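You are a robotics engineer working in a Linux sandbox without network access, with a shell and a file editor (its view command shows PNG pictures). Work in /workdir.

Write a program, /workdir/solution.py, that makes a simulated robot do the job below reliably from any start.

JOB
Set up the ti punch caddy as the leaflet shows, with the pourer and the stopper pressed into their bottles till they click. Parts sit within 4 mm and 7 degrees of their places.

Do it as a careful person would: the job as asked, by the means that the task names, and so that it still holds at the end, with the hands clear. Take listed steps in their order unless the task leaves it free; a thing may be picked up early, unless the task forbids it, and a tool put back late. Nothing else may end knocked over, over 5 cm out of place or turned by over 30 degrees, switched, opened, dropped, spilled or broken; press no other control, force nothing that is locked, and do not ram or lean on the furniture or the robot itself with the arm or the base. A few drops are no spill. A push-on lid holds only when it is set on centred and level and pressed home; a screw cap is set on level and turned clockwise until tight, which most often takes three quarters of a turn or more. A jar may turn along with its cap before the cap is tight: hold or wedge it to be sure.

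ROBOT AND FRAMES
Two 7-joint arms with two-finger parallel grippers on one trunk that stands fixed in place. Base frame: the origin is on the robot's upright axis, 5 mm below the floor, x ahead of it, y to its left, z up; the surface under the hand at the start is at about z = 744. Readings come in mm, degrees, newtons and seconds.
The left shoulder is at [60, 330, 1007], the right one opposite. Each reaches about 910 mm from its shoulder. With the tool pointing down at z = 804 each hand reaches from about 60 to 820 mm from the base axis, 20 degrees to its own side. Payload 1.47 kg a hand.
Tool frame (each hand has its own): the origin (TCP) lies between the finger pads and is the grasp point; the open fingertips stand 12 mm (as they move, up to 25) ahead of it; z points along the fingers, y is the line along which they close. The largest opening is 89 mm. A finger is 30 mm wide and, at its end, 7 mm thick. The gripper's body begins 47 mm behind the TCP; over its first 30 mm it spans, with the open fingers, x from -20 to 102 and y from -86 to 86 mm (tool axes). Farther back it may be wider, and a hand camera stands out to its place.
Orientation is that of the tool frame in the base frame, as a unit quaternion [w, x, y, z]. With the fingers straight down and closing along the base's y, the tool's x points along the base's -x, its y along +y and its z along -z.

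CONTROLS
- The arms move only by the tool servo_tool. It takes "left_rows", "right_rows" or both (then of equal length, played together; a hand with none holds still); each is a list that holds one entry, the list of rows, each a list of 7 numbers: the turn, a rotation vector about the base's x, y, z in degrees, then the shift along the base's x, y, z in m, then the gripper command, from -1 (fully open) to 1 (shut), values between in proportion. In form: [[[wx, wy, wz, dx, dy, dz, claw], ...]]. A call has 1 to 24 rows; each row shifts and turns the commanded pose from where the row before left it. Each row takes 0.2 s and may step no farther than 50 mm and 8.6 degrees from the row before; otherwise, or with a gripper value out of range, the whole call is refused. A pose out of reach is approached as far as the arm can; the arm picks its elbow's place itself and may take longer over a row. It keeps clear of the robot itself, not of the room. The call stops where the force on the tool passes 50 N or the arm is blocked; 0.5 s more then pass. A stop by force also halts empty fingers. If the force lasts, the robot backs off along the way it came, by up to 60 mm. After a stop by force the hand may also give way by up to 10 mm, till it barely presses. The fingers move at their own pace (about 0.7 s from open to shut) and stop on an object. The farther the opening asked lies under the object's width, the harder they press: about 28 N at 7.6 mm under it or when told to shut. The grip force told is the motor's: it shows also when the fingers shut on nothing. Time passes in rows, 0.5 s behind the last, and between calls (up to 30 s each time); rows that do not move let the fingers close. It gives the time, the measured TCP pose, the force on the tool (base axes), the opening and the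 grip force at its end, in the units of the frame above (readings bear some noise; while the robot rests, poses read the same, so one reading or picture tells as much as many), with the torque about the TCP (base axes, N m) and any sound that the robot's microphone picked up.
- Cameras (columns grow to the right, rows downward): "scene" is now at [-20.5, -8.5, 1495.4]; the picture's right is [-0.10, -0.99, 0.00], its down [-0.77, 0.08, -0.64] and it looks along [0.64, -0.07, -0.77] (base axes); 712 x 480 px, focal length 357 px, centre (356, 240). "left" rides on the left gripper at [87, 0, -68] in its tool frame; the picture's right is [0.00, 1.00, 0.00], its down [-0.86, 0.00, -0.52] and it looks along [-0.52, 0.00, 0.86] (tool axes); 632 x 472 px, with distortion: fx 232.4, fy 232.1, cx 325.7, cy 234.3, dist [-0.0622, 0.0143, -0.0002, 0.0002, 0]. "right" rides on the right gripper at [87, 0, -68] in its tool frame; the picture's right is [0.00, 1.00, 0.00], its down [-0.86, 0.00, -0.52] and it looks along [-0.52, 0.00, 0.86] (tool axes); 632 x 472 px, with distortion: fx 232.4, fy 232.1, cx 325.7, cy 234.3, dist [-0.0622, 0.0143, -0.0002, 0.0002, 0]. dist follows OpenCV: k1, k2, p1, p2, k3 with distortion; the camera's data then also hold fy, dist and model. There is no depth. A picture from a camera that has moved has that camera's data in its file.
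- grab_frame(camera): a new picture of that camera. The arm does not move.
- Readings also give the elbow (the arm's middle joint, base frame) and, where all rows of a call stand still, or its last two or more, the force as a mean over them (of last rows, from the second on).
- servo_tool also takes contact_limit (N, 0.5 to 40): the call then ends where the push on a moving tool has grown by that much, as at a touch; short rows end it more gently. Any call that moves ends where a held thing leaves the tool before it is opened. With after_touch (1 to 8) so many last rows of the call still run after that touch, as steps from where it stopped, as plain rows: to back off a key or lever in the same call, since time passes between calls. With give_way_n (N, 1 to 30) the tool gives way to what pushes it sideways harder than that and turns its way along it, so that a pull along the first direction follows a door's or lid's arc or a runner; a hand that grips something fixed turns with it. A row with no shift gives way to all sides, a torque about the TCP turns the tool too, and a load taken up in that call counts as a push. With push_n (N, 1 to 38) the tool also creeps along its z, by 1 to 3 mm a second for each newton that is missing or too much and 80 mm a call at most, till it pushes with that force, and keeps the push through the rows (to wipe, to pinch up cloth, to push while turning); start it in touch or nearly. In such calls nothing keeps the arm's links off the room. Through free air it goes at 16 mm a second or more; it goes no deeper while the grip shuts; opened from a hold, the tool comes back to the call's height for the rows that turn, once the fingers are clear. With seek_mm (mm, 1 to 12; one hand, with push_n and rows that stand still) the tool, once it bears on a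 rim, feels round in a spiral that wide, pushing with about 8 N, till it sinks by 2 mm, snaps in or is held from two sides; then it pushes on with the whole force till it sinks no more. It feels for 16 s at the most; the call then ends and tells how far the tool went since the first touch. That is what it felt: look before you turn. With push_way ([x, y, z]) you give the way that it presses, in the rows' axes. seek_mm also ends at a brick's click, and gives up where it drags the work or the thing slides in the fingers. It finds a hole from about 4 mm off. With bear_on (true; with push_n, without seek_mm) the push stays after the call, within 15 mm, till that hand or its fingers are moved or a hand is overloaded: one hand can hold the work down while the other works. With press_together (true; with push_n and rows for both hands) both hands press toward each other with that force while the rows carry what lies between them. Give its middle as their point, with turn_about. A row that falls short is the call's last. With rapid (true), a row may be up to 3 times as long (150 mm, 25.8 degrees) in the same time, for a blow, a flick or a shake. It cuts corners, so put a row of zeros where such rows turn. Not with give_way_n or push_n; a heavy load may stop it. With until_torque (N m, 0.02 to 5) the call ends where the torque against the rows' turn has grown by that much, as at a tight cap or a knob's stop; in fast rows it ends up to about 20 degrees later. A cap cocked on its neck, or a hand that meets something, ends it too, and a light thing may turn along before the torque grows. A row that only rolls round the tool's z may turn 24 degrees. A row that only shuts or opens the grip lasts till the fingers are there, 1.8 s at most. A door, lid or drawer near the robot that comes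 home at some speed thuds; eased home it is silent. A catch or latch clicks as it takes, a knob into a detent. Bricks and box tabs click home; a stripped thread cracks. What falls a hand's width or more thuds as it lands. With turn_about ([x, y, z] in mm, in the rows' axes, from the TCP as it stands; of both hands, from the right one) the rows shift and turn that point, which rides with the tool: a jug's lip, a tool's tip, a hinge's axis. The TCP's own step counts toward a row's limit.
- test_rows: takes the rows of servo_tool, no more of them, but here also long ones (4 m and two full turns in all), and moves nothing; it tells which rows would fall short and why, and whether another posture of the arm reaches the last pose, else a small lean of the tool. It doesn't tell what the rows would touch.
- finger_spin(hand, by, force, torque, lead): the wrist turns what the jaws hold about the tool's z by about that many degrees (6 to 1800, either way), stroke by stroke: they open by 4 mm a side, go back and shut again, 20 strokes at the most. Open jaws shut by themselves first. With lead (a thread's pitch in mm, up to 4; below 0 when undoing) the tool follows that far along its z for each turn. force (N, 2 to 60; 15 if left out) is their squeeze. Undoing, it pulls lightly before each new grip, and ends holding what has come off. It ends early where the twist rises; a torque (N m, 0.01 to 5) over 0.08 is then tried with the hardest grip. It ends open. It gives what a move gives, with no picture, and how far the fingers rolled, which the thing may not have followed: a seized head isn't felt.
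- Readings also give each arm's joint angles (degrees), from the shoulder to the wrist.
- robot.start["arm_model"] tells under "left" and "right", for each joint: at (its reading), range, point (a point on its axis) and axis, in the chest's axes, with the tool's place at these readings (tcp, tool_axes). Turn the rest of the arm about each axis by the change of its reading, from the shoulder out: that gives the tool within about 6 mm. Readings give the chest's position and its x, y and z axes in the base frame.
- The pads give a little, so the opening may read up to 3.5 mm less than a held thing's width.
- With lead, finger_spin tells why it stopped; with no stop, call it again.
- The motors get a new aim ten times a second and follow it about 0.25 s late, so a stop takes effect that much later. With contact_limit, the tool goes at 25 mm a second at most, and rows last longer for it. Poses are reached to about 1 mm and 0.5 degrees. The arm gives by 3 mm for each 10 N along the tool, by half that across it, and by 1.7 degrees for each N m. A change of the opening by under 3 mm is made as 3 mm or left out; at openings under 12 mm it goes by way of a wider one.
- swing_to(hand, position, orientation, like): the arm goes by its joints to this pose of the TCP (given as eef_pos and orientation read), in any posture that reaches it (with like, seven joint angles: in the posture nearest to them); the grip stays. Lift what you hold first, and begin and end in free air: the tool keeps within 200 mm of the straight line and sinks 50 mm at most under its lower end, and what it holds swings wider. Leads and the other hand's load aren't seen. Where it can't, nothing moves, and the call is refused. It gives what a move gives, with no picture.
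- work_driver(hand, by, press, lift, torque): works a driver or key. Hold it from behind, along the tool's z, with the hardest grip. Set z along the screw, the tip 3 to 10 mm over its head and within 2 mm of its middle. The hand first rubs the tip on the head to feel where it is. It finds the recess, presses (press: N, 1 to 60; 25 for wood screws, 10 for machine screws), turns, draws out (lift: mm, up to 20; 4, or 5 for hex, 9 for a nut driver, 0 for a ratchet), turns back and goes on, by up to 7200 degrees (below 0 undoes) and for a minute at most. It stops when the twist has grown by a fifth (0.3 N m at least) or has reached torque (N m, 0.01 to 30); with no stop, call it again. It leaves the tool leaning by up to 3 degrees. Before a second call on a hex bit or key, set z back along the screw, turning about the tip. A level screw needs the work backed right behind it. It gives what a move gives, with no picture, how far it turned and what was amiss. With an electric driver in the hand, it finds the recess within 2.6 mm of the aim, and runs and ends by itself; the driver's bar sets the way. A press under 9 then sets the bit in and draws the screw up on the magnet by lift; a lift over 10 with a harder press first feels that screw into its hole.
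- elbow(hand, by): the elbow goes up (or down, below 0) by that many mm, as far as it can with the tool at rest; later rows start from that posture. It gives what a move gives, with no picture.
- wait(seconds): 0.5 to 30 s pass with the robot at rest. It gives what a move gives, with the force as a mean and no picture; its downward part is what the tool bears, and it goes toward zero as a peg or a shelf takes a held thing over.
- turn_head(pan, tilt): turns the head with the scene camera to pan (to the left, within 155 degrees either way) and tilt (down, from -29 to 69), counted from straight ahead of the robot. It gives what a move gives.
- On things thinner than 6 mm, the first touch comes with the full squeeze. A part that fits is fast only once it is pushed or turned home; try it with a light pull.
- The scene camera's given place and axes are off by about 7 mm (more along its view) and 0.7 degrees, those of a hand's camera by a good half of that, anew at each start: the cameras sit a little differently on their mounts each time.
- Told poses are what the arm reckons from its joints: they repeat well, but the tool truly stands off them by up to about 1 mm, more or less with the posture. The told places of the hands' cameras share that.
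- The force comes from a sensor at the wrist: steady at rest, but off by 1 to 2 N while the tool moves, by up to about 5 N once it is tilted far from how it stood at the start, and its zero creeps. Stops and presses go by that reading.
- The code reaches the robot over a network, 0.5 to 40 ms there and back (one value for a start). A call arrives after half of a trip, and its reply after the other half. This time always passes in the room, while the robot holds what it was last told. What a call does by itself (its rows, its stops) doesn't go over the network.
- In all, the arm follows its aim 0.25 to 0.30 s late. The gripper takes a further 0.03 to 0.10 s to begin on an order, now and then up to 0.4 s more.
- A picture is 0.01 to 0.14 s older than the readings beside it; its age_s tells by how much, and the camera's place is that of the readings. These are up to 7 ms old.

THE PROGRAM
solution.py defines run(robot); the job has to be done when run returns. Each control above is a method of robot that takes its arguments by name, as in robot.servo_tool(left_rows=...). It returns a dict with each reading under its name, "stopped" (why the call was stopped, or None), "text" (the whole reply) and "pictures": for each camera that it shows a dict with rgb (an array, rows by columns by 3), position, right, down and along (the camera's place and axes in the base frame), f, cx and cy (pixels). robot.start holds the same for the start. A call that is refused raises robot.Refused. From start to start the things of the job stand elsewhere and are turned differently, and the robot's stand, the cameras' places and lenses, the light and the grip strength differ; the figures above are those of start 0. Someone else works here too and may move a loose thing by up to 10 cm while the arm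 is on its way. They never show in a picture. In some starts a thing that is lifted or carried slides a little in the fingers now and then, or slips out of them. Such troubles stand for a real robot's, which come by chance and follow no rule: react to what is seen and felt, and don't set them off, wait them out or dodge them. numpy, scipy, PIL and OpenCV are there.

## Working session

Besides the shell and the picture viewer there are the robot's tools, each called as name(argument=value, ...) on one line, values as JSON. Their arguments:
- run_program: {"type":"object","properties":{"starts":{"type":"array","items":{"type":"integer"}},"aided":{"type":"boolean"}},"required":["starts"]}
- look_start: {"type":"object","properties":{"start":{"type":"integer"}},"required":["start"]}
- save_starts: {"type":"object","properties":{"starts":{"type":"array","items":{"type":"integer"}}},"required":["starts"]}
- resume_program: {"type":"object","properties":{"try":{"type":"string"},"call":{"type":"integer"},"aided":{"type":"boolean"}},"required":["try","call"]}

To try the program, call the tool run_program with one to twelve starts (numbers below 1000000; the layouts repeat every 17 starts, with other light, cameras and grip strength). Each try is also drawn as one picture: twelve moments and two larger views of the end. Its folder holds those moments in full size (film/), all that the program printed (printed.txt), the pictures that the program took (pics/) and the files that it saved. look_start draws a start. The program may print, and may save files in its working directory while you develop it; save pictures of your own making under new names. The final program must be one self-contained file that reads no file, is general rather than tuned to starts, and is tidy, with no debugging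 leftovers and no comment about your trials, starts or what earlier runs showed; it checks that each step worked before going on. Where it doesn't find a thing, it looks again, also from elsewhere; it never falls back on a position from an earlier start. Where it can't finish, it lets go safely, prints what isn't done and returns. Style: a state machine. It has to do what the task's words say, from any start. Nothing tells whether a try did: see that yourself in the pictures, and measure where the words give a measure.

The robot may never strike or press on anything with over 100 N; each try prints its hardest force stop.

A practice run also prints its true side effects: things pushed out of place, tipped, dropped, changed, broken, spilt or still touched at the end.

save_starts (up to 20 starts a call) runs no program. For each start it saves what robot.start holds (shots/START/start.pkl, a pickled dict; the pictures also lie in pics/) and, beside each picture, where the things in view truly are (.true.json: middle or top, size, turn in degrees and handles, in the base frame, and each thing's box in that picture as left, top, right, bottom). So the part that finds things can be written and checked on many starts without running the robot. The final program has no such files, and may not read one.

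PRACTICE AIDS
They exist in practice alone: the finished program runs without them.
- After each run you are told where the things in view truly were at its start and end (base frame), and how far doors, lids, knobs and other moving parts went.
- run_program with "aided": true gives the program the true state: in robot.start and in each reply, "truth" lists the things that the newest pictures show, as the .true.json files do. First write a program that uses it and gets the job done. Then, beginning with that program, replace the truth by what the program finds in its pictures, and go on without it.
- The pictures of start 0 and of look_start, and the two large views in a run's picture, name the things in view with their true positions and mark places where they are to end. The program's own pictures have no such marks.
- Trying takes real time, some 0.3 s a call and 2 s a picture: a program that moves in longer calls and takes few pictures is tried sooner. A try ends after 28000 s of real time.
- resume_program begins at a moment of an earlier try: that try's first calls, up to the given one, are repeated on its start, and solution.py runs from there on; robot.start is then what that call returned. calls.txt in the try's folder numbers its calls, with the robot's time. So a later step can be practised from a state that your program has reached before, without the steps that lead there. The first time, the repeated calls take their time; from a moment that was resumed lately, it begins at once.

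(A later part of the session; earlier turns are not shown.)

```bash
cd /workdir && cat src/40_view.py src/50_scene.py
```

```text
# ------------------------------------------------------------------- views

FAR = 1000.0

# Ranges of redness, blueness and lightness, as logarithms and against the table's own colour.
COLOURS = {
    "table": ((-0.7, 0.17), (-0.22, 0.3), (-1.3, 0.7)),
    "walnut": ((0.5, 1.1), (-0.55, 0.0), (-0.75, 0.1)),
    "hollow": ((0.4, 1.3), (-1.0, 0.1), (-4.0, -0.65)),
    "pale": ((0.3, 0.62), (-0.45, -0.13), (-0.25, 0.9)),
    "cork": ((0.33, 1.0), (-0.8, -0.13), (-1.0, 0.9)),
    "paper": ((0.25, 0.62), (-0.16, 0.14), (-0.35, 0.9)),
    "amber": ((0.42, 0.8), (-1.5, -0.45), (-0.1, 0.7)),
    "ruby": ((0.7, 1.2), (-0.7, 0.1), (-0.85, -0.2)),
    "foil": ((0.15, 0.65), (-1.3, -0.55), (-1.0, -0.3)),
    "black": ((0.05, 0.65), (-0.3, 0.25), (-4.0, -0.5)),
    "steel": ((0.15, 0.55), (-0.14, 0.4), (-0.75, 0.9)),
    "lime": ((-0.5, 0.24), (-3.0, -0.45), (-0.9, 0.7)),
    "red": ((1.15, 4.0), (-1.2, 0.5), (-3.0, 0.0)),
}


def sample(image, uv):
    """The image's values at pixel positions of shape (..., 2); zero outside the image."""
    flat = np.clip(uv, -9, 9999).reshape(-1, 2).astype(np.float32)
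    grid = np.resize(flat, (len(flat) // 512 + 1, 512, 2))
    values = cv2.remap(image, grid, None, cv2.INTER_LINEAR)
    return values.reshape(-1, *image.shape[2:])[:len(flat)].reshape(uv.shape[:-1] + image.shape[2:])


class Camera:
    """Where a hand's camera sits on the tool: as it is told, and as it is measured."""

    def __init__(self):
        self.told = shift(87.5, 0.3, -68.7) @ turn("y", -31.13) @ turn("z", 90)
        self.mount = self.told


class View:
    """One picture of a hand's camera, with the state of that hand."""

    def __init__(self, picture, camera, position, width):
        self.camera, self.width = camera, width
        axes = Rotation.from_matrix(np.c_[picture["right"], picture["down"], picture["along"]])
        self.tool = shift(*position)
        self.tool[:3, :3] = axes.as_matrix() @ camera.told[:3, :3].T
        self.focal = np.array([picture["f"], picture.get("fy", picture["f"])])
        self.centre = np.array([picture["cx"], picture["cy"]])
        self.distortion = picture.get("dist", np.zeros(5))
        self.image = cv2.GaussianBlur(picture["rgb"].astype(np.float32), (0, 0), 0.6)
        self.maps = {}

    @cached_property
    def tones(self):
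        """Redness, blueness and lightness of each pixel against the table, the teal expanse."""
        red, green, blue = cv2.split(np.log(self.image + 4))
        tones = np.array([red - green, blue - green, green])
        teal = (tones[0] < -0.11) & (np.abs(tones[1] + 0.15) < 0.18) & (green > 3.7)
        if teal.sum() < 500:
            return tones - np.float32([-0.22, -0.14, 4.75])[:, None, None]
        return tones - np.median(tones[:, teal], axis=1)[:, None, None]

    def colour(self, name):
        """How much each pixel is of that colour, from 0 to 1."""
        if name not in self.maps:
            if name.startswith("not "):
                found = 1 - self.colour(name[4:])
            elif name == "rim":
                dull = self.tones[2] + self.tones[1] - self.tones[0]
                ridge = cv2.morphologyEx(dull, cv2.MORPH_BLACKHAT, np.ones((7, 7)))
                found = np.clip(4 * ridge - 0.2, 0, 1)
            else:
                inside = [np.minimum(tone - low, high - tone)
                          for tone, (low, high) in zip(self.tones, COLOURS[name])]
                found = np.clip(np.min(inside, axis=0) / 0.12 + 0.5, 0, 1)
            self.maps[name] = cv2.GaussianBlur(found, (0, 0), 0.7)
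        return self.maps[name]

    @property
    def pose(self):
        return self.tool @ self.camera.mount

    def pixels(self, points):
        """Where points, given in the camera's frame, appear."""
        k1, k2, p1, p2, _ = self.distortion
        depth = np.maximum(points[..., 2], 1)
        x, y = points[..., 0] / depth, points[..., 1] / depth
        r2 = np.minimum(x * x + y * y, 5)
        gain = 1 + (k1 + k2 * r2) * r2 + 2 * (p1 * y + p2 * x)
        return np.stack([x * gain + p2 * r2, y * gain + p1 * r2], axis=-1) * self.focal + self.centre

    def project(self, points):
        return self.pixels(apply(inv(self.pose), points))

    def cover(self, things=()):
        """For each pixel, how far below the camera the view is sure to be free of these things."""
        height = self.pose[2, 3]
        hulls = [(height - hull[:, 2].max(), hull) for thing in things
                 for hull in (apply(thing.pose, piece.hull) for piece in thing.kind.shape.pieces)]
        hulls += [(-FAR, apply(self.tool, corners(solid))) for solid in gripper(self.width)[:9]]
        free = np.zeros(self.image.shape[:2], np.float32)
        free[3:-3, 3:-3] = 2 * FAR
        for drop, hull in sorted(hulls, key=lambda entry: -entry[0]):
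            local = apply(inv(self.pose), hull)
            if local[:, 2].min() > 5:
                outline = cv2.convexHull(self.pixels(local).round().astype(np.int32))
                cv2.fillConvexPoly(free, outline, FAR + drop)
        return cv2.erode(free, np.ones((5, 5)))

    def sees(self, points, cover, uv=None):
        uv = self.project(points) if uv is None else uv
        return sample(cover, uv) > FAR + self.pose[2, 3] - points[..., 2]

    def cross_edge(self, uv, normal, reach, colour):
        """The offset and strength of the likeliest edge along each normal, of that colour if one is named."""
        steps = np.arange(-reach - 1, reach + 1.01, 0.5)
        across = uv[:, None] + normal[:, None] * steps[:, None]
        sideways = normal[:, None, ::-1] * (-1, 1)
        profile = sum(sample(self.image, across + k * sideways) for k in (-1, 0, 1)) / 3
        slope = np.linalg.norm(profile[:, 2:] - profile[:, :-2], axis=2)
        if colour:
            sides = [sample(self.colour(colour), across[:, 1:-1] + k * normal[:, None]) for k in (-2.5, 2.5)]
            slope *= np.clip(3 * np.abs(sides[0] - sides[1]) - 0.5, 0, 1)
        before, here, after = slope[:, :-2], slope[:, 1:-1], slope[:, 2:]
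        peaks = here * (here >= before) * (here >= after)
        merit = peaks / (peaks + 12) * np.exp(-(steps[2:-2] / reach) ** 2)
        best = np.arange(len(uv)), merit.argmax(1)
        bend = np.minimum(before - 2 * here + after, -1e-6)
        return steps[2:-2][best[1]] + 0.25 * np.clip((before - after) / bend, -1, 1)[best], peaks[best]


def fit_edges(tracks, place, sigma, reaches):
    """Finds the x, about zero within sigma, that lays the shapes' edges on the pictures' edges.

    tracks lists (view, shape, cover), and place(x) each shape's pose in its camera's frame.
    Returns x and the share of the visible edges that were met.
    """
    sigma = np.maximum(sigma, 1e-4)
    x = np.zeros(len(sigma))
    for reach in reaches:
        points, normals, found, weights, near = [], [], [], [], []
        for (view, shape, cover), T in zip(tracks, place(x)):
            edge = shape.edges(inv(T)[:3, 3])
            if cover is not None:
                edge = edge[view.sees(apply(view.pose @ T, edge[:, :3]), cover)]
            uv = view.pixels(apply(T, edge[:, :3]))
            normal = unit(view.pixels(apply(T, edge[:, :3] + 0.1 * edge[:, 3:])) - uv)[:, ::-1] * (1, -1)
            offset, strength = view.cross_edge(uv, normal, reach, shape.colour)
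            points.append(edge[:, :3])
            normals.append(normal)
            found.append(uv + normal * offset[:, None])
            weights.append(np.clip((strength - 3) / 15, 0, 1))
            near.append(np.maximum(0.9, 0.5 * view.focal[0] / apply(T, edge[:, :3])[:, 2]))
        normals, found, weights = np.vstack(normals), np.vstack(found), np.hstack(weights)

        def misses(x):
            uv = [track[0].pixels(apply(T, p)) for track, T, p in zip(tracks, place(x), points)]
            return dot(np.vstack(uv) - found, normals)

        miss = misses(x)
        J = np.stack([(misses(x + 1e-3 * e) - miss) / 1e-3 for e in np.eye(len(x))], axis=1)
        step = np.zeros(len(x))
        for _ in range(8):
            w = 4 * weights / (1 + ((miss + J @ step) / (reach / 3)) ** 2) ** 2
            H = J.T @ (J * w[:, None]) + np.diag(sigma ** -2)
            step = -np.linalg.solve(H, J.T @ (w * miss) + x / sigma ** 2)
        x = x + step
    met = (np.abs(miss + J @ step) < np.hstack(near)) & (weights > 0.1)
    return x, met.sum() / max(len(met), 12)


# ------------------------------------------------------------------- scene

AREA = ((250, 1200), (-750, 750))                       # where the table may lie
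POSE_ERROR = (0.45, 0.45, 0.45, 0.05, 0.05, 0.05)       # of the tool, from one view to another
RANGE_ERROR = 1.5                                       # of a thing's distance, as its size tells it
ON_TABLE = (8, 8, 0, 0, 0, 5)                           # how far a thing may be off its guessed pose
IN_SEAT = (1.2, 1.2, 0.7, 0.2, 0.2, 0)
LEANING = (0.7, 0.7, 0.7, 2, 2, 0)
FIRM = (0.3, 1, 0.3, 0.12, 0.12, 0.12)                  # in the fingers, in the tool's axes
SLID = (3, 1, 3, 1, 6, 1)
SUNK = (0.6, 0.6, 3, 0.2, 0.2, 0.2)
UNMOVED = (0.7, 0.7, 0.3, 0, 0, 0.15)
LEANS = np.vstack([np.zeros(3), ring(2.7, 0, 6), ring(5.4, 0, 12)])
GOOD_TURN, GOOD_LEAN = 3.5, 1.8                         # of a part in its seat
UNSEEN = 0.3                                            # what a hidden point counts for


def grid(limits, pitch):
    axes = [np.arange(low, high + pitch / 2, pitch) for low, high in limits]
    return np.stack(np.meshgrid(*axes, indexing="ij"), axis=-1).reshape(-1, len(axes)).astype(float)


def shown(colour, points, looks):
    """The share of the visible points, along the last axis, that show the colour."""
    total, count = 0.0, 0.0
    for view, cover in looks:
        uv = view.project(points)
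        seen = view.sees(points, cover, uv)
        total, count = total + dot(sample(view.colour(colour), uv), seen), count + seen.sum(-1)
    lacking = np.maximum(0.3 * len(looks) * points.shape[-2] - count, 0)
    return (total + UNSEEN * lacking) / (count + lacking)


def likeness(probes, poses, looks):
    """How well the pictures show the probes' colours at each pose, from 0 to 1."""
    shares = [shown(colour, points @ poses[:, :3, :3].transpose(0, 2, 1) + poses[:, None, :3, 3], looks)
              for colour, points in probes]
    return np.exp(np.log(np.maximum(shares, 0.01)).mean(0))


class Scene:
    """What the hands' cameras have found out about the table and the things on it."""

    def __init__(self):
        self.cameras = {hand: Camera() for hand in HANDS}
        self.table = 740.0
        self.outline = None
        self.things = {}

    def others(self, *names):
        return [thing for name, thing in self.things.items() if name not in names]

    def seat(self, name):
        seat = self.things[PARTS[name].base].pose @ PARTS[name].seat
        return spun(seat, heading(self.things["caddy"].pose[:, 0]) - heading(seat[:, 0]))

    def seated(self, name, pose=None):
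        """Whether the part stands in its seat, however it is turned."""
        if name not in PARTS or not {name, PARTS[name].base} <= self.things.keys():
            return False
        pose = self.things[name].pose if pose is None else pose
        return np.linalg.norm(pose[:3, 3] - self.seat(name)[:3, 3]) < 16 and lean(pose) < 15

    def leans(self, name):
        return KINDS[name].tall and lean(self.things[name].pose) > GOOD_LEAN

    def misturn(self, name):
        """By how much a seated part is turned from how it should stand."""
        angle = heading(self.things[name].pose[:, 0]) - heading(self.things["caddy"].pose[:, 0])
        return wrap(angle, PARTS[name].period) if PARTS[name].period else 0.0

    def put(self, name, pose):
        """Notes a thing's pose; the parts seated in it go along."""
        change = pose @ inv(self.things[name].pose)
        for other, part in PARTS.items():
            if part.base == name and other in self.things and self.seated(other):
                self.put(other, change @ self.things[other].pose)
        self.things[name].pose = pose

    def hover(self, name, pose):
        """The pose above this one at which the part is clear of what it stands in or lies against."""
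        rise = PARTS[name].depth if self.seated(name, pose) else 35 * (lean(pose) > 45)
        return shift(z=HOVER + rise) @ pose

    def inset(self, spots):
        """How far inside the table's edge the spots lie."""
        inward = unit(np.roll(self.outline, -1, axis=0) - self.outline)[:, ::-1] * (-1, 1)
        return dot(spots[:, None] - self.outline, inward).min(1)

    def room(self, spots, name):
        """How far the spots lie from all things but the named one, as seen from above."""
        clouds = [apply(thing.pose, thing.kind.shape.cloud)[:, :2] for thing in self.others(name)]
        return cKDTree(np.vstack(clouds + [np.zeros((1, 2))])).query(spots)[0]

    def find_table(self, views):
        spots = grid(AREA, 10)
        points = np.c_[spots, np.full(len(spots), self.table)][:, None] + ring(4, 0, 3)
        bare = spots[shown("table", points, [(view, view.cover()) for view in views]) > 0.55]
        self.outline = cv2.convexHull(bare.astype(np.float32))[:, 0] if len(bare) > 500 else None
        return self.outline is not None

    def find_mounts(self, views):
        """Places each camera on its hand by where the open fingers appear."""
        for camera in self.cameras.values():
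            own = [view for view in views if view.camera is camera]
            view, told = own[0], inv(camera.told)
            edge = finger_edges(view.width).edges(camera.told[:3, 3])
            points, ahead = apply(told, edge[:, :3]), apply(told, edge[:, :3] + edge[:, 3:])
            normal = 1.5 * unit(view.pixels(ahead) - view.pixels(points))[:, ::-1] * (1, -1)
            shifts = grid(((-14, 14), (-12, 12), (-12, 16)), 1.2) * (1, 1, 1.6)
            uv = view.pixels(points - shifts[:, None])
            image = np.log(np.mean([v.image for v in own], axis=0) + 10)
            contrast = np.linalg.norm(sample(image, uv + normal) - sample(image, uv - normal), axis=-1)
            camera.mount = camera.told @ shift(*shifts[np.minimum(contrast, 1).mean(1).argmax()])

    def calibrate(self, views):
        """Measures the cameras' mounts and the table's height on the fingers and the caddy."""
        caddy, cameras = self.things["caddy"], list(self.cameras.values())

        def mounts(x):
            return {c: nudged(c.mount, step) for c, step in zip(cameras, x.reshape(-1, 6))}

        def place(x):
            mount, pose = mounts(x), nudged(caddy.pose, x[12:18])
            return [inv(nudged(view.tool, error) @ mount[view.camera]) @ pose
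                    for view, error in zip(views, x[18:].reshape(-1, 6))
                    ] + [inv(mount[view.camera]) for view in views]

        tracks = [(view, caddy.kind.shape, view.cover(self.others("caddy"))) for view in views]
        tracks += [(view, finger_edges(view.width), None) for view in views]
        sigma = (3, 3, 3, 0.3, 0.3, 0.3) * 2 + (9, 9, 9, 0, 0, 3) + POSE_ERROR * len(views)
        x, met = fit_edges(tracks, place, sigma, (9, 7, 5, 3, 2, 1.5))
        if met > 0.6:
            for camera, mount in mounts(x).items():
                camera.mount = mount
            caddy.pose = nudged(caddy.pose, x[12:18])
            self.table = caddy.pose[2, 3]
        return met > 0.6

    def orient(self, views):
        """Finds the table and the caddy, and measures the cameras on them."""
        self.find_mounts(views)
        if not self.find_table(views):
            return False
        pose, score = self.search("caddy", views)
        self.things["caddy"] = Thing(KINDS["caddy"], pose)
        return score > 0.4 and self.calibrate(views)

    def search(self, name, views, near=None):
        """The pose on the table at which the thing shows best, and how well it shows there."""
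        kind, best = KINDS[name], (None, 0.0)
        looks = [(view, view.cover(self.others(name))) for view in views]
        pitch, turning = kind.pitch
        spots = grid(AREA if near is None else [(c - 130, c + 130) for c in near[:2]], pitch)
        spots = spots[(self.inset(spots) > 20) & (self.room(spots, name) > 9)]
        spots = np.c_[spots, np.zeros(len(spots))]
        for rest in kind.rests:
            base = shift(z=self.table) @ kind.resting(rest)

            def poses(places):
                T = turn("z", places[:, 2]) @ base
                T[:, :2, 3] += places[:, :2]
                return T.astype(np.float32)

            def fittest(places, probes, count):
                score = likeness(probes, poses(places), looks)
                order = np.argsort(-score)[:count]
                return places[order[score[order] >= 0.4 * score.max()]], score.max()

            places, _ = fittest(spots, kind.probes[:1], 100 * turning)
            tries = np.arange(0, 360, turning)[:, None] * UP
            for scale, count in zip((1, 0.6, 0.4, 0.2, 0.1, 0.05), (30, 30, 10, 3, 1, 1)):
                places, score = fittest((places[:, None] + tries).reshape(-1, 3), kind.probes, count)
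                tries = grid([(-1, 1)] * 3, 1) * (pitch, pitch, turning) * scale
            if score > best[1]:
                best = poses(places)[0].astype(float), score
        return best

    def refine(self, name, pose, views, sigma=ON_TABLE, about=None, roll=0, reaches=(6, 4, 3, 2, 1.5)):
        """Fits a thing's edges; returns its pose and the share of its edges that were met.

        sigma is its freedom in the frame `about`, and roll that around its own axis.
        """
        about = shift(*pose[:3, 3]) if about is None else about
        sights = [np.r_[unit((about - view.pose)[:3, 3]), 0, 0, 0] for view in views]
        errors = np.r_[np.multiply(POSE_ERROR, len(views) > 1), RANGE_ERROR]

        def moved(x):
            return about @ nudged(np.eye(4), x[:6]) @ inv(about) @ pose @ turn("z", x[6])

        def place(x):
            return [inv(nudged(view.pose, error[:6] + error[6] * sight)) @ moved(x)
                    for view, sight, error in zip(views, sights, x[7:].reshape(-1, 7))]

        tracks = [(view, KINDS[name].look or KINDS[name].shape, cover) for view, cover in self.looks(name, views)]
        x, met = fit_edges(tracks, place, np.r_[sigma, roll, np.tile(errors, len(views))], reaches)
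        return moved(x), met

    def looks(self, name, views):
        return [(view, view.cover(self.others(name))) for view in views]

    def evidence(self, name, pose, views):
        return likeness(KINDS[name].probes, pose[None], self.looks(name, views))[0]

    def find(self, name, views, near=None, least=0.3):
        """Searches the table for a thing and notes where it is."""
        pose, score = self.search(name, views, near)
        if score < least:
            return False
        pose, met = self.refine(name, pose, views)
        if met < 0.45 or score * met < 0.26:
            return False
        self.things.setdefault(name, Thing(KINDS[name], pose))
        self.put(name, pose)
        self.read_label(name, views)
        return True

    def track(self, name, views, sigma, turns=((0, 0, 0),), least=0.5):
        """Measures a thing anew close to where it was, trying it turned in each of these ways."""
        guesses = [nudged(self.things[name].pose, np.r_[0, 0, 0, vector]) for vector in turns]
        pose, met = max((self.refine(name, guess, views, sigma) for guess in guesses), key=lambda fit: fit[1])
        if met > least:
            self.put(name, pose)
        return met > least

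    def track_seated(self, name, views):
        """Measures where a part stands in its seat, and whether a tall one leans."""
        if not KINDS[name].tall:
            return self.track(name, views, IN_SEAT)
        return (self.track(name, views, IN_SEAT, least=0.75)
                or self.track(name, views, LEANING, LEANS, least=0.45))

    def track_held(self, name, view):
        """Measures how a part lies in the fingers; false if it does not show there."""
        pose, pads = self.things[name].pose, view.tool @ shift(z=15)
        roll = 3 * (lean(pose) > 45 and bool(PARTS[name].period))
        guesses = [(pose @ turn("z", angle), FIRM, pads, abs(angle) / 300)
                   for angle in ((0, -12, 12, -24, 24, -36, 36) if roll else (0,))]
        guesses += [(shift(z=-drop) @ pose, SUNK, shift(*pads[:3, 3]), 0.14) for drop in range(3, 28, 5)]
        guesses += [(pads @ shift(x, 0, z) @ turn("y", angle) @ inv(pads) @ pose, SLID, pads, 0.3)
                    for x, z, angle in itertools.product((0, -6, 6), (0, -6, 6), (0, -14, 14))]
        best, merit = pose, 0
        for guess, sigma, about, doubt in guesses:
            if merit < 0.88 - doubt:
                fitted, met = self.refine(name, guess, [view], sigma, about, roll)
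                if met - doubt > merit + 0.02:
                    best, merit = fitted, met - doubt
        if merit > 0.35:
            self.things[name].pose = best
        return merit > 0.35

    def measure(self, name, views):
        """Measures how a part stands and is turned in its seat; false if the views leave that open."""
        period, there = PARTS[name].period, self.track_seated(name, views)
        if KINDS[name].label or not period:
            return there and self.read_label(name, views)
        return any(self.track(name, views, (*IN_SEAT[:5], 10), np.outer(angles, UP))
                   for angles in ((0, -10, 10, -22, 22), range(36, period - 30, 18)))

    def locate(self, name, views):
        """Measures a part that rests in its seat or on the table, or finds it nearby."""
        pose = self.things[name].pose
        if self.seated(name):
            return self.track_seated(name, views)
        sigma = 3, 3, 0.3, 0, 0, 5 * (lean(pose) > 45)
        fitted, met = max((self.refine(name, self.rested(name, rest), views, sigma)
                           for rest in KINDS[name].rests_like(pose)), key=lambda fit: fit[1])
        if met > 0.75 or (met > 0.38 and met * self.evidence(name, fitted, views) > 0.2):
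            self.put(name, fitted)
            return True
        return self.find(name, views, apply(pose, KINDS[name].shape.cloud).mean(0), least=0.6)

    def account_for(self, name, views):
        """Finds a thing where it was last, or else anywhere on the table, or else in its seat."""
        if name not in self.things:
            return self.find(name, views)
        if self.seated(name):
            return self.track_seated(name, views) or self.find(name, views, least=0.5)
        return self.locate(name, views) or self.find(name, views) or self.find_seated(name, views)

    def find_seated(self, name, views):
        """Whether a part has fallen into its seat."""
        if name not in PARTS:
            return False
        pose, met = self.refine(name, self.seat(name), views, (4, 4, 2, 1, 1, 0))
        if met > 0.55:
            self.things[name].pose = pose
        return met > 0.55

    def settle(self, name):
        """Lets a released part sink into its seat or onto the table."""
        thing = self.things[name]
        if self.seated(name):
            seat = self.seat(name)
            thing.pose = spun(seat, heading(thing.pose[:, 0]) - heading(seat[:, 0]))
        else:
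            thing.pose = self.rested(name, thing.kind.rests_like(thing.pose)[0])

    def rested(self, name, rest):
        """A thing's pose if it comes to rest in that way on the table under it."""
        T = self.things[name].pose @ inv(rest)
        return shift(*T[:2, 3], self.table) @ turn("z", heading(T[:, 0])) @ KINDS[name].resting(rest)

    def watch(self, view, held=None):
        """Follows loose things that the view shows to have been moved."""
        for name, thing in self.things.items():
            if name == held or self.seated(name):
                continue
            points = apply(thing.pose, thing.kind.shape.cloud)
            if view.sees(points, view.cover(self.others(name))).mean() > 0.7:
                score = self.evidence(name, thing.pose, [view])
                if score < 0.35 and self.refine(name, thing.pose, [view])[1] < 0.6:
                    self.find(name, [view], points.mean(0), least=0.6)

    def read_label(self, name, views):
        """Turns a standing bottle so that its label is where it shows; true if sure enough to act on."""
        thing, score = self.things[name], np.zeros(360)
        if not thing.kind.label or lean(thing.pose) > 15:
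            return True
        radius, weights = thing.kind.label
        for view, cover in self.looks(name, views):
            pose, _ = self.refine(name, thing.pose, [view], IN_SEAT, reaches=(3, 2, 1.5))
            toward = unit(apply(inv(pose), view.pose[:3, 3]) - ring(radius, 50, 360)) * (1, 1, 0)
            facing = np.clip(2 * dot(unit(toward), ring(1, 0, 360)) - 0.9, 0, 1) * np.linalg.norm(toward, axis=1)
            points = apply(pose, np.stack([ring(radius, z, 360) for z in weights]))
            tones = sample(np.dstack(view.tones), view.project(points))
            signal = np.einsum("zat,zt->a", tones, list(weights.values())) - LABEL_LEVEL
            vote = np.clip(signal, -1, 1) * facing * view.sees(points, cover).all(0)
            score += sum(np.roll(vote, 90 + k) for k in range(-LABEL_ARC, LABEL_ARC + 1))
        best = np.argmax(score - 0.02 * np.abs(wrap(np.arange(360))))
        thing.pose = thing.pose @ turn("z", best)
        rivals = np.abs(wrap(np.arange(360) - best)) > max(9, abs(self.misturn(name)) / 2)
        return score[best] - score[rivals].max() > 2.5
```

```bash
cd /workdir && cat src/60_plan.py src/70_arm.py
```

```text
# ---------------------------------------------------------------- planning

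HIGH = 1110         # the height from which the hands look over the table
PARK = (420, 380, 0, 35)
STANDOFF = 55       # the hand comes and goes this far along its fingers
HOVER = 14          # a carried part starts and ends this far above what it rests in
PLAY = 8           # the least by which the jaws open wider than what they take
LINK_SOLIDS = {2: np.array([cylinder(55, (-200, 0)), box((0, 105), (-80, 80), (-55, 55))]),
               4: np.array([cylinder(48, (-340, -120)), box((-45, 45), (-75, 75), (-120, 45))]),
               5: np.array([box((-116, 44), (-50, 50), (-53, 72))])}
HAND_MARGINS = np.array([1.8] * 4 + [5] * 9)


def clearance(frame, solids, cloud, table):
    """How far each solid, fixed in the frame, stays from the cloud and the table (up to 45 mm)."""
    centre, half, rounding = solids[:, :3], solids[:, 3:6], solids[:, 6]
    local = (cloud - frame[:3, 3]) @ frame[:3, :3]
    near = ((local > (centre - half).min(0) - 45) & (local < (centre + half).max(0) + 45)).all(1)
    up = np.abs(frame[2, :3])
    lowest = apply(frame, centre)[:, 2] - half @ up + rounding * (up[0] + up[1] - np.hypot(*up[:2]))
    return np.minimum(gap(solids, local[near]).min(0, initial=45), lowest - table)


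def backed(T, distance=STANDOFF):
    return T @ shift(z=-distance)


def spun(pose, angle):
    """The pose turned about the upright through its origin."""
    return nudged(pose, np.r_[0, 0, 0, 0, 0, angle])


def righting(part, pose, target):
    """Poses that turn a part about the middle of its seat, till it stands like the target."""
    way, pivot = difference(pose, target) * (0, 0, 0, 1, 1, 1), shift(z=part.depth / 2)
    return [nudged(pose @ pivot, step) @ inv(pivot)
            for step in line(0 * way, way, 3 + int(np.linalg.norm(way) / 5))]


@dataclass
class Transfer:
    """One way to take a part and set it down elsewhere."""
    cost: float
    name: str
    arm: "Arm"
    grasp: np.ndarray               # the tool's pose in the part's frame
    width: float
    target: np.ndarray = None
    posture: np.ndarray = None      # from which the hand goes in


class Space:
    """The free room around the things, for one arm."""

    def __init__(self, scene, arm, without=()):
        self.arm, self.kin, self.table = arm, arm.kinematics, scene.table
        clouds = [apply(thing.pose, thing.kind.shape.cloud) for thing in scene.others(*without)]
        self.cloud = np.vstack(clouds + [arm.other.parked_cloud])

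    def hand_room(self, T, width):
        return (clearance(T, gripper(width), self.cloud, self.table) - HAND_MARGINS).min()

    def opening(self, T, width):
        """How wide the jaws may open around a part."""
        return width + next((play for play in (2 * PLAY, 1.5 * PLAY)
                             if self.hand_room(shift(z=2) @ T, width + play) > 0.5), PLAY)

    def arm_room(self, q):
        F = self.kin.frames(q)
        links = [clearance(F[k], solids, self.cloud, self.table).min() for k, solids in LINK_SOLIDS.items()]
        return min(min(links) - 12, F[4, 0, 3] - 150)

    def room(self, q, width, load=None):
        """The room left at a posture; load is the carried shape and its pose in the tool frame."""
        T = self.kin.tool(q)
        rooms = [self.hand_room(T, width), self.arm_room(q)]
        if load:
            rooms.append(clearance(T @ load[1], load[0].solids, self.cloud, self.table).min())
        return min(rooms)

    def posture(self, poses, near=None):
        """A free posture at the first pose from which the tool can go on through the others."""
        Q, awkward = self.kin.postures(poses[min(1, len(poses) - 1)])
        if near is not None:
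            awkward = awkward + np.abs(Q - near).max(1) / 100
        for q in Q[np.argsort(awkward)[:40:8]]:
            chain = [q]
            for T in poses:
                q = self.kin.settle(q, T)
                if q is None or np.abs(q - chain[-1]).max() > 45 or self.arm_room(q) < 0:
                    break
                chain.append(q)
            else:
                return chain[1]
        return None

    def passable(self, a, b, width, load, need, most_lean):
        """Whether a swing by the joints from a to b is short, straight and free enough."""
        if np.abs(b - a).max() > 100:
            return False
        ends = self.kin.tool(np.array([a, b]))[:, :3, 3]
        count = 3 + int(np.linalg.norm(ends[1] - ends[0]) / 15 + np.abs(b - a).max() / 6)
        Q = line(a, b, count)
        T, straight = self.kin.tool(Q), line(*ends, count)
        stray, sag = (140, 45) if ends[:, 2].min() > HIGH - 30 else (60, 25)
        if np.abs(T[:, :3, 3] - straight).max() > stray or T[:, 2, 3].min() < ends[:, 2].min() - sag:
            return False
        if load and lean(T @ load[1]).max() > most_lean:
            return False
        return all(self.room(q, width, load) >= need(p) for q, p in zip(Q, T[:, :3, 3]))

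    def route(self, start, goal, width, load=None, margin=None):
        """Postures to swing through from start to goal, as low as keeps the margin; or None."""
        ends = self.kin.tool(np.array([start, goal]))
        rooms = np.array([self.room(q, width, load) for q in (start, goal)])
        most_lean = lean(ends @ load[1]).max() + 10 if load else 180
        margin = margin or (16 if load else 30)
        if rooms[1] < -1:
            return None

        def need(position):
            away = np.linalg.norm(ends[:, :3, 3] - position, axis=1)
            return min(margin, (rooms - 3 + 0.15 * np.maximum(away - 40, 0)).min())

        low, high = np.sort(ends[:, 2, 3])
        heights = [low] + [high + rise for rise in (0, 40, 90, 150, 220, 300, 380)]
        for height, pull in itertools.product(heights, (0, 0.6, 1.3)):
            legs = [self.rise(q, height, pull) for q in (start, goal)]
            middle = None not in legs and self.cross(legs[0][-1], legs[1][-1], load, most_lean < 25)
            if not middle:
                continue
            stops, path = legs[0][1:] + middle + legs[1][-2::-1], [start]
            while stops:
                reach = next((k for k in reversed(range(len(stops)))
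                              if self.passable(path[-1], stops[k], width, load, need, most_lean)), None)
                if reach is None:
                    break
                path, stops = path + [stops[reach]], stops[reach + 1:]
            else:
                return path[1:]
        return None

    def visitable(self, posture, width):
        """Whether the arm has a way to the posture, and from there back to where it parks."""
        return bool(self.route(self.arm.joints, posture, width, margin=10)
                    and self.route(posture, self.arm.parked, width, margin=10))

    def rise(self, q, height, pull):
        """Postures that take the tool up to a height, drawing it toward the shoulder by `pull`."""
        T, chain = self.kin.tool(q), [q]
        way = UP + pull * unit((self.kin.shoulder - T[:3, 3]) * (1, 1, 0))
        climb = max(height - T[2, 3], 0)
        for distance in np.linspace(0, climb, int(climb / 80 + 1.95))[1:]:
            chain.append(self.kin.settle(chain[-1], shift(*way * distance) @ T))
            if chain[-1] is None:
                return None
        return chain

    def cross(self, a, b, load, upright):
        """Postures from a to b that keep the TCP on a straight line, and a load upright if asked."""
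        ends, chain = self.kin.tool(np.array([a, b]))[:, :3, 3], []
        count = 3 + int(np.abs(b - a).max() / 30)
        for q, position in list(zip(line(a, b, count), line(*ends, count)))[1:-1]:
            T = self.kin.tool(q)
            axis = (T @ load[1])[:3, 2] if upright else UP
            tilt = unit(np.cross(axis, UP)) * np.degrees(np.arccos(np.clip(axis[2], -1, 1)))
            fixed = self.kin.settle(q, nudged(T, np.r_[position - T[:3, 3], tilt]))
            chain.append(q if fixed is None else fixed)
        return chain + [b]


class Planner:
    """Finds the next transfer that brings a part to its seat, or nearer to it."""

    def __init__(self, scene, arms, name, spurned=(), without=()):
        self.scene, self.name, self.part, self.spurned = scene, name, PARTS[name], spurned
        self.pose, self.kind = scene.things[name].pose, KINDS[name]
        self.spaces = {arm: Space(scene, arm, [name, *without]) for arm in arms}
        self.known = {}

    def holds(self, pose):
        """Each way to hold the part as it rests at that pose: cost, grasp and width."""
        local = pose[0, :3] if abs(pose[2, 2]) > 0.8 else -pose[2, :3]
        spins = turn("z", heading(local) + np.arange(0, 360, 15))
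        seated = self.scene.seated(self.name, pose)
        for tilt, height, from_tip, from_side in seated and self.part.twists or self.part.holds:
            for side in (1, -1) if tilt else (1,):
                grasps = (spins @ shift(z=height) @ pointing(0, side * tilt)
                          @ shift(side * (15 - from_side), 0, from_tip - fingertip(self.part.width)))
                for grasp, (_, roll, rise) in zip(grasps, (pose @ grasps)[:, 2, :3]):
                    if rise < 0.1 and abs(roll) < 0.3:
                        yield 1.5 * (1 + rise) + 10 * abs(roll), grasp, self.part.width

    def pinches(self):
        pads = (8, 0), (6, 8), (6, -8), (3.5, 0), (4, 11.5), (4, -11.5)
        for (height, width, skew), flip, tilt, (from_tip, aside) in itertools.product(
                self.part.pinches, (0, 180), range(-30, 61, 15), pads):
            for azimuth in {heading(self.pose[:, 2]) + flip + side * skew for side in (1, -1)}:
                grasp = (inv(self.pose) @ shift(*apply(self.pose, height * UP)) @ pointing(azimuth, tilt)
                         @ shift(aside, 0, from_tip - fingertip(width)))
                if self.fits(grasp, width):
                    yield 3 - from_tip / 4 + abs(aside) / 12 + bool(skew % 90), grasp, width

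    def fits(self, grasp, width):
        return (clearance(grasp, gripper(width + PLAY), self.kind.shape.cloud, -FAR) > HAND_MARGINS).all()

    def access(self, arm, T, width):
        """The cost of having that hand at T; infinite where it cannot be."""
        key = arm, width, (T[:3] * (40, 40, 40, 1) + 0.37).astype(int).tobytes()
            space, self.known[key] = self.spaces[arm], np.inf
            near = np.linalg.norm(backed(T, 247)[:3, 3] - arm.kinematics.shoulder) < 730
            if near and space.hand_room(T, width + PLAY) > 0:
                cramped = max(8 - space.hand_room(shift(z=8) @ T, width + 2 * PLAY), 0) / 4
                self.known[key] = arm.kinematics.postures(T)[1].min(initial=np.inf) + cramped

    def takes(self, pose, grips):
        """The grips that a hand can get on the part at that pose, cheapest first."""
        return cheapest(Transfer(cost + self.access(arm, pose @ grasp, width), self.name, arm, grasp, width)
                        for (cost, grasp, width), arm in itertools.product(grips, self.spaces))

    def first_takes(self, rough):
        takes = self.takes(self.pose, [*self.holds(self.pose),
                                       *(self.pinches() if rough and abs(self.pose[2, 2]) < 0.5 else ())])
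        for take, T in itertools.product(takes, self.spurned):
            take.cost += 2 * (np.abs(difference(T, self.pose @ take.grasp)).max() < 12)
        return cheapest(takes)

    def transfers(self, takes, targets):
        """Each take with each target, given with the cost of what is left to do from there."""
        return cheapest(replace(t, target=target, cost=t.cost + rest + self.access(t.arm, target @ t.grasp, t.width))
                        for t in takes for target, rest in targets)

    def resting_places(self):
        """Poses on bare stretches of the table where the part can wait for another grip."""
        rests = [rest for rest in self.kind.rests if abs(lean(rest) - lean(self.kind.rests[0])) < 9]
        rest = self.kind.resting(max(rests, key=lambda rest: dot(rest[2, :3], self.pose[2, :3])))
        spots = grid(((400, 760), (-400, 400)), 20)
        room = np.minimum(self.scene.room(spots, self.name), self.scene.inset(spots) - 30)
        room -= np.linalg.norm(apply(rest, self.kind.shape.cloud)[:, :2], axis=1).max()
        merit = np.minimum(room, 70) - 0.12 * np.linalg.norm(spots - (520, 0), axis=1)
        places = []
        while len(places) < 5 * 24 and (room > 15).any():
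            spot = spots[np.where(room > 15, merit, -np.inf).argmax()]
            room[np.linalg.norm(spots - spot, axis=1) < 130] = 0
            places += list(shift(*spot, self.scene.table) @ turn("z", np.arange(0, 360, 15)) @ rest)
        return places

    def detours(self, takes, stops, goals):
        """Transfers to those of the stops from which a second transfer reaches a goal."""
        seconds = [(self.transfers(self.takes(stop, self.holds(stop))[:60], goals), stop) for stop in stops]
        found = []
        for second, stop in sorted(((s[0], stop) for s, stop in seconds if s), key=lambda e: e[0].cost):
            if len(found) < 40 or second.cost + takes[0].cost + 3 < found[0].cost:
                found = cheapest(found + self.transfers(takes[:60], [(stop, second.cost + 3)])[:3])
        return found

    def proven(self, transfer):
        """Whether the arm has a way through the whole transfer."""
        space, grasp, width = self.spaces[transfer.arm], transfer.grasp, transfer.width
        take, leave = self.pose @ grasp, transfer.target @ grasp
        if not self.fits(grasp, width) or any(space.hand_room(backed(T, d), width + PLAY) < 0
                                              for T in (take, leave) for d in (18, 36, STANDOFF)):
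            return False
        if self.scene.seated(self.name):
            turning = [pose @ grasp for pose in righting(self.part, self.pose, transfer.target)]
            transfer.posture = space.posture([backed(take), *turning, backed(leave)])
            return (transfer.posture is not None and all(space.hand_room(T, width + 5) > 0 for T in turning)
                    and space.visitable(transfer.posture, width + 2 * PLAY))
        lifted, above = (self.scene.hover(self.name, pose) @ grasp for pose in (self.pose, transfer.target))
        transfer.posture = space.posture([backed(take), take, lifted])
        start = None if transfer.posture is None else space.kin.settle(transfer.posture, lifted)
        goal, load = space.posture([above, leave, backed(leave)], start), (self.kind.shape, inv(grasp))
        return (all(q is not None and space.room(q, width, load) > 0 for q in (start, goal))
                and space.route(start, goal, width, load) is not None
                and space.visitable(transfer.posture, width + 2 * PLAY))

    def first_proven(self, ranked):
        return next(filter(self.proven, ranked[:15] + ranked[15::1 + len(ranked) // 25]), None)

    def toward_seat(self):
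        seat, period = self.scene.seat(self.name), self.part.period or 15
        seated = self.scene.seated(self.name)
        worst = max(abs(self.scene.misturn(self.name)) - 20, 0) if seated else 180
        offs = {angle: abs(wrap(angle, period)) for angle in range(0, 360, 18 if period % 15 else 15)}
        goals = [(spun(seat, angle), off and 2 + off / 30) for angle, off in offs.items() if off <= worst]
        direct = self.transfers(self.first_takes(rough=False), goals)
        best = self.first_proven([t for t in direct if t.cost < 9 or seated])
        takes = [] if best or seated else self.first_takes(rough=True)
        if takes:
            best = self.first_proven(cheapest(direct + self.detours(takes, self.resting_places(), goals)))
        return best

    def aside(self):
        """A transfer that takes the part out of another's way."""
        places = [(T, 0) for T in self.resting_places() if np.linalg.norm(T[:2, 3] - self.pose[:2, 3]) > 120]
        return self.first_proven(self.transfers(self.first_takes(rough=True)[:30], places))


def cheapest(transfers):
    return sorted((t for t in transfers if np.isfinite(t.cost)), key=lambda t: t.cost)


def plan(scene, arms, name, spurned):
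    """The next transfer for the part; where it is hemmed in, one for the loose part in its way."""
    transfer = Planner(scene, arms, name, spurned).toward_seat()
    for other in PARTS:
        if transfer is None and other != name and not scene.seated(other):
            if Planner(scene, arms, name, without=[other]).toward_seat():
                transfer = Planner(scene, arms, other, spurned).aside()
    return transfer


def viewpoint(scene, arms, busy, name, views):
    """An arm and a posture from which a seated part shows from a new side."""
    pose, options = scene.things[name].pose, []
    height, distance, elevation, bearings, _ = SIGHTS[name]
    middle = apply(pose, height * UP)
    for bearing, scale, arm, swerve, tilt in itertools.product(
            AROUND, (1, 1.5), arms, range(-75, 76, 25), range(0, 81, 20)):
        way = apply(turn("z", heading(pose[:, 0]) + bearing) @ turn("y", -elevation), (1, 0, 0))
        eye = middle + scale * distance * way
        T = pointing(heading(eye - arm.kinematics.shoulder) + swerve, tilt)
        camera = T @ scene.cameras[arm.hand].mount
        T[:3, 3] = eye - camera[:3, 3]
        x, y, z = -way @ camera[:3, :3]
        if abs(x) < 0.7 * z and -0.5 * z < y < 0.05 * z:
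            Q, awkward = arm.kinematics.postures(T)
            known = max(dot(way, unit(view.pose[:3, 3] - middle)) for view in views)
            cost = ((awkward + np.abs(Q - arm.joints).max(1) / 60).min(initial=np.inf) + 2 * (arm is not busy)
                    + 200 * max(known - 0.75, 0) ** 2 + np.abs(wrap(np.subtract(bearings, bearing))).min() / 8
                    + 10 * scale)
            options.append((cost, arm, T, eye))
    spaces = {arm: Space(scene, arm) for arm in arms}
    screens = {arm: cKDTree(Space(scene, arm, [name, PARTS[name].base]).cloud) for arm in arms}
    for _, arm, T, eye in sorted(options, key=lambda option: option[0]):
        space = spaces[arm]
        if (screens[arm].query(line(middle, eye, 20))[0].min() > 18
                and min(space.hand_room(T, width) for width in (0, arm.width)) > 14):
            posture = space.posture([T], arm.joints)
            if posture is not None and space.visitable(posture, arm.width):
                return arm, posture
    raise Trouble(f"no camera gets a view of the {name}")


def pressing(scene, arms, name):
    """How to press a plug with the fingertips: arm, posture, the tool's pose at the touch, opening."""
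    part, pose, options = PARTS[name], scene.things[name].pose, []
    cloud = KINDS[name].shape.cloud
    spout = apply(pose, cloud[cloud[:, 2] > part.cap + 3])
    opening = 12 if len(spout) else 0
    for arm, azimuth, tilt in itertools.product(arms, range(0, 360, 15), (0, 15, 30, 45, 60, 75)):
        T = (shift(*apply(pose, part.cap * UP)) @ pointing(heading(pose[:, 0]) + azimuth, tilt)
             @ shift(12 * bool(tilt), 0, -fingertip(opening)))
        if all(clearance(backed(T, d), gripper(opening), spout, -FAR).min() > 1.5 for d in (0, 15, 30)):
            lever = np.linalg.norm((T[:3, 3] - arm.kinematics.shoulder)[:2])
            options.append((arm.kinematics.postures(T)[1].min(initial=np.inf) + tilt / 15 + lever / 25, arm, T))
    for _, arm, T in sorted(options, key=lambda option: option[0]):
        space = Space(scene, arm, [name, part.base])
        if all(space.hand_room(backed(T, d), opening) > 4 for d in (0, 30, 60)):
            posture = space.posture([backed(T, 60), T])
            if posture is not None and Space(scene, arm).visitable(posture, opening):
                return arm, posture, T, opening
    raise Trouble(f"no hand can press the {name}")


# -------------------------------------------------------------------- arms

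OPEN = 89.0


class Trouble(Exception):
    """A step did not work."""


class Arm:
    """One arm with its hand and camera, and its latest readings."""

    def __init__(self, robot, hand, scene):
        self.robot, self.hand, self.scene = robot, hand, scene
        self.side = 1 if hand == "left" else -1
        self.kinematics = Kinematics(robot.start["arm_model"][hand], robot.start["chest position"])
        self.reply = robot.start
        self.aim, self.opening = self.pose, OPEN        # as last commanded
        self.other = None

    def reading(self, name):
        return np.array(self.reply[f"{self.hand}_{name}"], float)

    @property
    def pose(self):
        T = shift(*self.reading("eef_pos"))
        T[:3, :3] = Rotation.from_quat(np.roll(self.reading("orientation"), -1)).as_matrix()
        return T

    @property
    def joints(self):
        return self.reading("joint angles")

    @property
    def width(self):
        return float(self.reading("gripper_width"))

    @property
    def gripping(self):
        return self.width > 3 and self.reading("gripper_force") > 2

    @cached_property
    def parked(self):
        """The posture in which the arm waits while the other one works."""
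        return self.lookout(*PARK)

    @cached_property
    def parked_cloud(self):
        F = self.kinematics.frames(self.parked)
        return np.vstack([apply(F[k], grid(zip(s[:3] - s[3:6], s[:3] + s[3:6]), 45))
                          for k, solids in {**LINK_SOLIDS, 7: gripper(OPEN)}.items() for s in solids])

    def look(self):
        self.reply = self.robot.wait(seconds=0.5)
        picture = self.robot.grab_frame(camera=self.hand)["pictures"][self.hand]
        return View(picture, self.scene.cameras[self.hand], self.reading("eef_pos"), self.width)

    def rows(self, steps):
        claw = 1 - 2 * self.opening / OPEN
        rows = [[*map(float, s[3:]), *(float(d) / 1000 for d in s[:3]), claw] for s in steps]
        return {f"{self.hand}_rows": [rows]}

    def reaches(self, poses):
        steps = [difference(a, b) for a, b in zip((self.aim, *poses), poses)]
        return "every row is in reach" in self.robot.test_rows(**self.rows(steps))["text"]

    def step(self, steps, **options):
        """Plays steps of shift and turn; false if something stopped them."""
        for k in range(0, len(steps), 24):
            self.reply = self.robot.servo_tool(**self.rows(steps[k:k + 24]), **options)
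            if self.reply["stopped"]:
                self.aim = self.pose
                return False
        self.aim = reduce(nudged, steps, self.aim)
        return True

    def move(self, *poses, pace=15, **options):
        """Goes straight through the poses, by `pace` mm a row."""
        steps = []
        for a, b in zip((self.aim, *poses), poses):
            way = difference(a, b)
            count = 1 + int(max(np.linalg.norm(way[:3]) / pace, np.linalg.norm(way[3:]) / 6))
            steps += [way / count] * count
        return self.step(steps, **options)

    def jaws(self, opening):
        opening = float(np.clip(opening, 0, OPEN))
        if opening != self.opening:
            self.opening = opening
            self.step(np.zeros((2, 6)))

    def feel_home(self):
        """Rubs the held part about till it sinks into a recess too shallow to tell by the height."""
        start = self.pose
        self.step(np.zeros((2, 6)), push_n=3, seek_mm=3, push_way=[0, 0, -1])
        self.aim = self.pose
        self.move(shift(*(start - self.pose)[:2, 3] / 2, 0.5) @ self.pose)

    def push_till_click(self):
        """Pushes straight down, ever harder, while keeping the tool from straying; true at a click."""
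        rest, spot, force = self.reading("ft_force"), self.pose[:3, 3], np.zeros(3)
        while force[2] < MOST_PUSH - 2 and self.pose[2, 3] > spot[2] - 14:
            lag = (self.aim - self.pose)[:3, 3]
            way = 0.3 * force + 0.7 * (spot - self.pose[:3, 3])
            way[2] = -np.clip((MOST_PUSH - force[2]) / 3, 1, 4)
            if lag[2] < -MOST_LAG:
                way = lag * min(MOST_PUSH / max(force[2], 1) - 1, 1)
            free = self.step([np.r_[way, 0, 0, 0]])
            if any(sound in str(self.reply.get("heard")) for sound in ("snap", "click")):
                return True
            if not free:
                break
            force = self.reading("ft_force") - rest
        return False

    def swing(self, posture):
        """Goes to a posture by the joints; false where that is refused."""
        T = self.kinematics.tool(posture)
        quaternion = np.roll(Rotation.from_matrix(T[:3, :3]).as_quat(), 1)
        try:
            self.reply = self.robot.swing_to(hand=self.hand, position=T[:3, 3].tolist(),
                                             orientation=quaternion.tolist(), like=posture.tolist())
        except self.robot.Refused:
            return False
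        self.aim = self.pose
        return True

    def assume(self, posture):
        """Goes to a posture; by rows where the wrist is to bend up, as a swing may flip it there."""
        count = 2 + int(np.abs(posture - self.joints).max() / 10)
        way = self.kinematics.tool(line(self.joints, posture, min(count, 24))[1:])
        if (posture[5] < 5 and self.reaches(way)) or not self.swing(posture):
            self.move(*way, pace=25)
        if self.reply["stopped"] or np.abs(difference(self.pose, way[-1])).max() > 6:
            self.aim = self.pose
            raise Trouble(f"the {self.hand} arm did not arrive ({self.reply['stopped']})")

    def travel(self, posture, opening=None, held=None):
        """Goes to a posture by a free route, with that opening or with the named part in the hand."""
        space = Space(self.scene, self, [held])
        if opening is not None:
            if min(space.hand_room(self.pose, w) for w in np.linspace(self.width, opening, 4)[1:].round()) < 0:
                self.park()
            self.jaws(opening)
        load = held and (KINDS[held].shape, inv(self.pose) @ self.scene.things[held].pose)
        for tries_left in (2, 1, 0):
            routes = (space.route(self.joints, posture, self.width, load, margin) for margin in (None, 9, 2))
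            route = next(filter(None, routes), None)
            if route is None:
                raise Trouble(f"the {self.hand} arm has no free way")
            for stop in route:
                self.assume(stop)
                if held:
                    self.scene.things[held].pose = self.pose @ load[1]
                if tries_left and self.astray(stop) and not np.allclose(stop, posture):
                    break
            else:
                return

    def astray(self, posture):
        """Whether a link of the arm stands far from where the posture has it."""
        return np.ptp(self.kinematics.frames([posture, self.joints])[..., :3, 3], axis=0).max() > 120

    def lookout(self, x, y, azimuth, tilt):
        """The posture for a pose high over the table; y and azimuth count toward the arm's own side."""
        Q, awkward = self.kinematics.postures(shift(x, self.side * y, HIGH) @ pointing(self.side * azimuth, tilt))
        return Q[awkward.argmin()]

    def park(self):
        if np.abs(difference(self.pose, self.kinematics.tool(self.parked))).max() > 6 or self.astray(self.parked):
            self.travel(self.parked)
```

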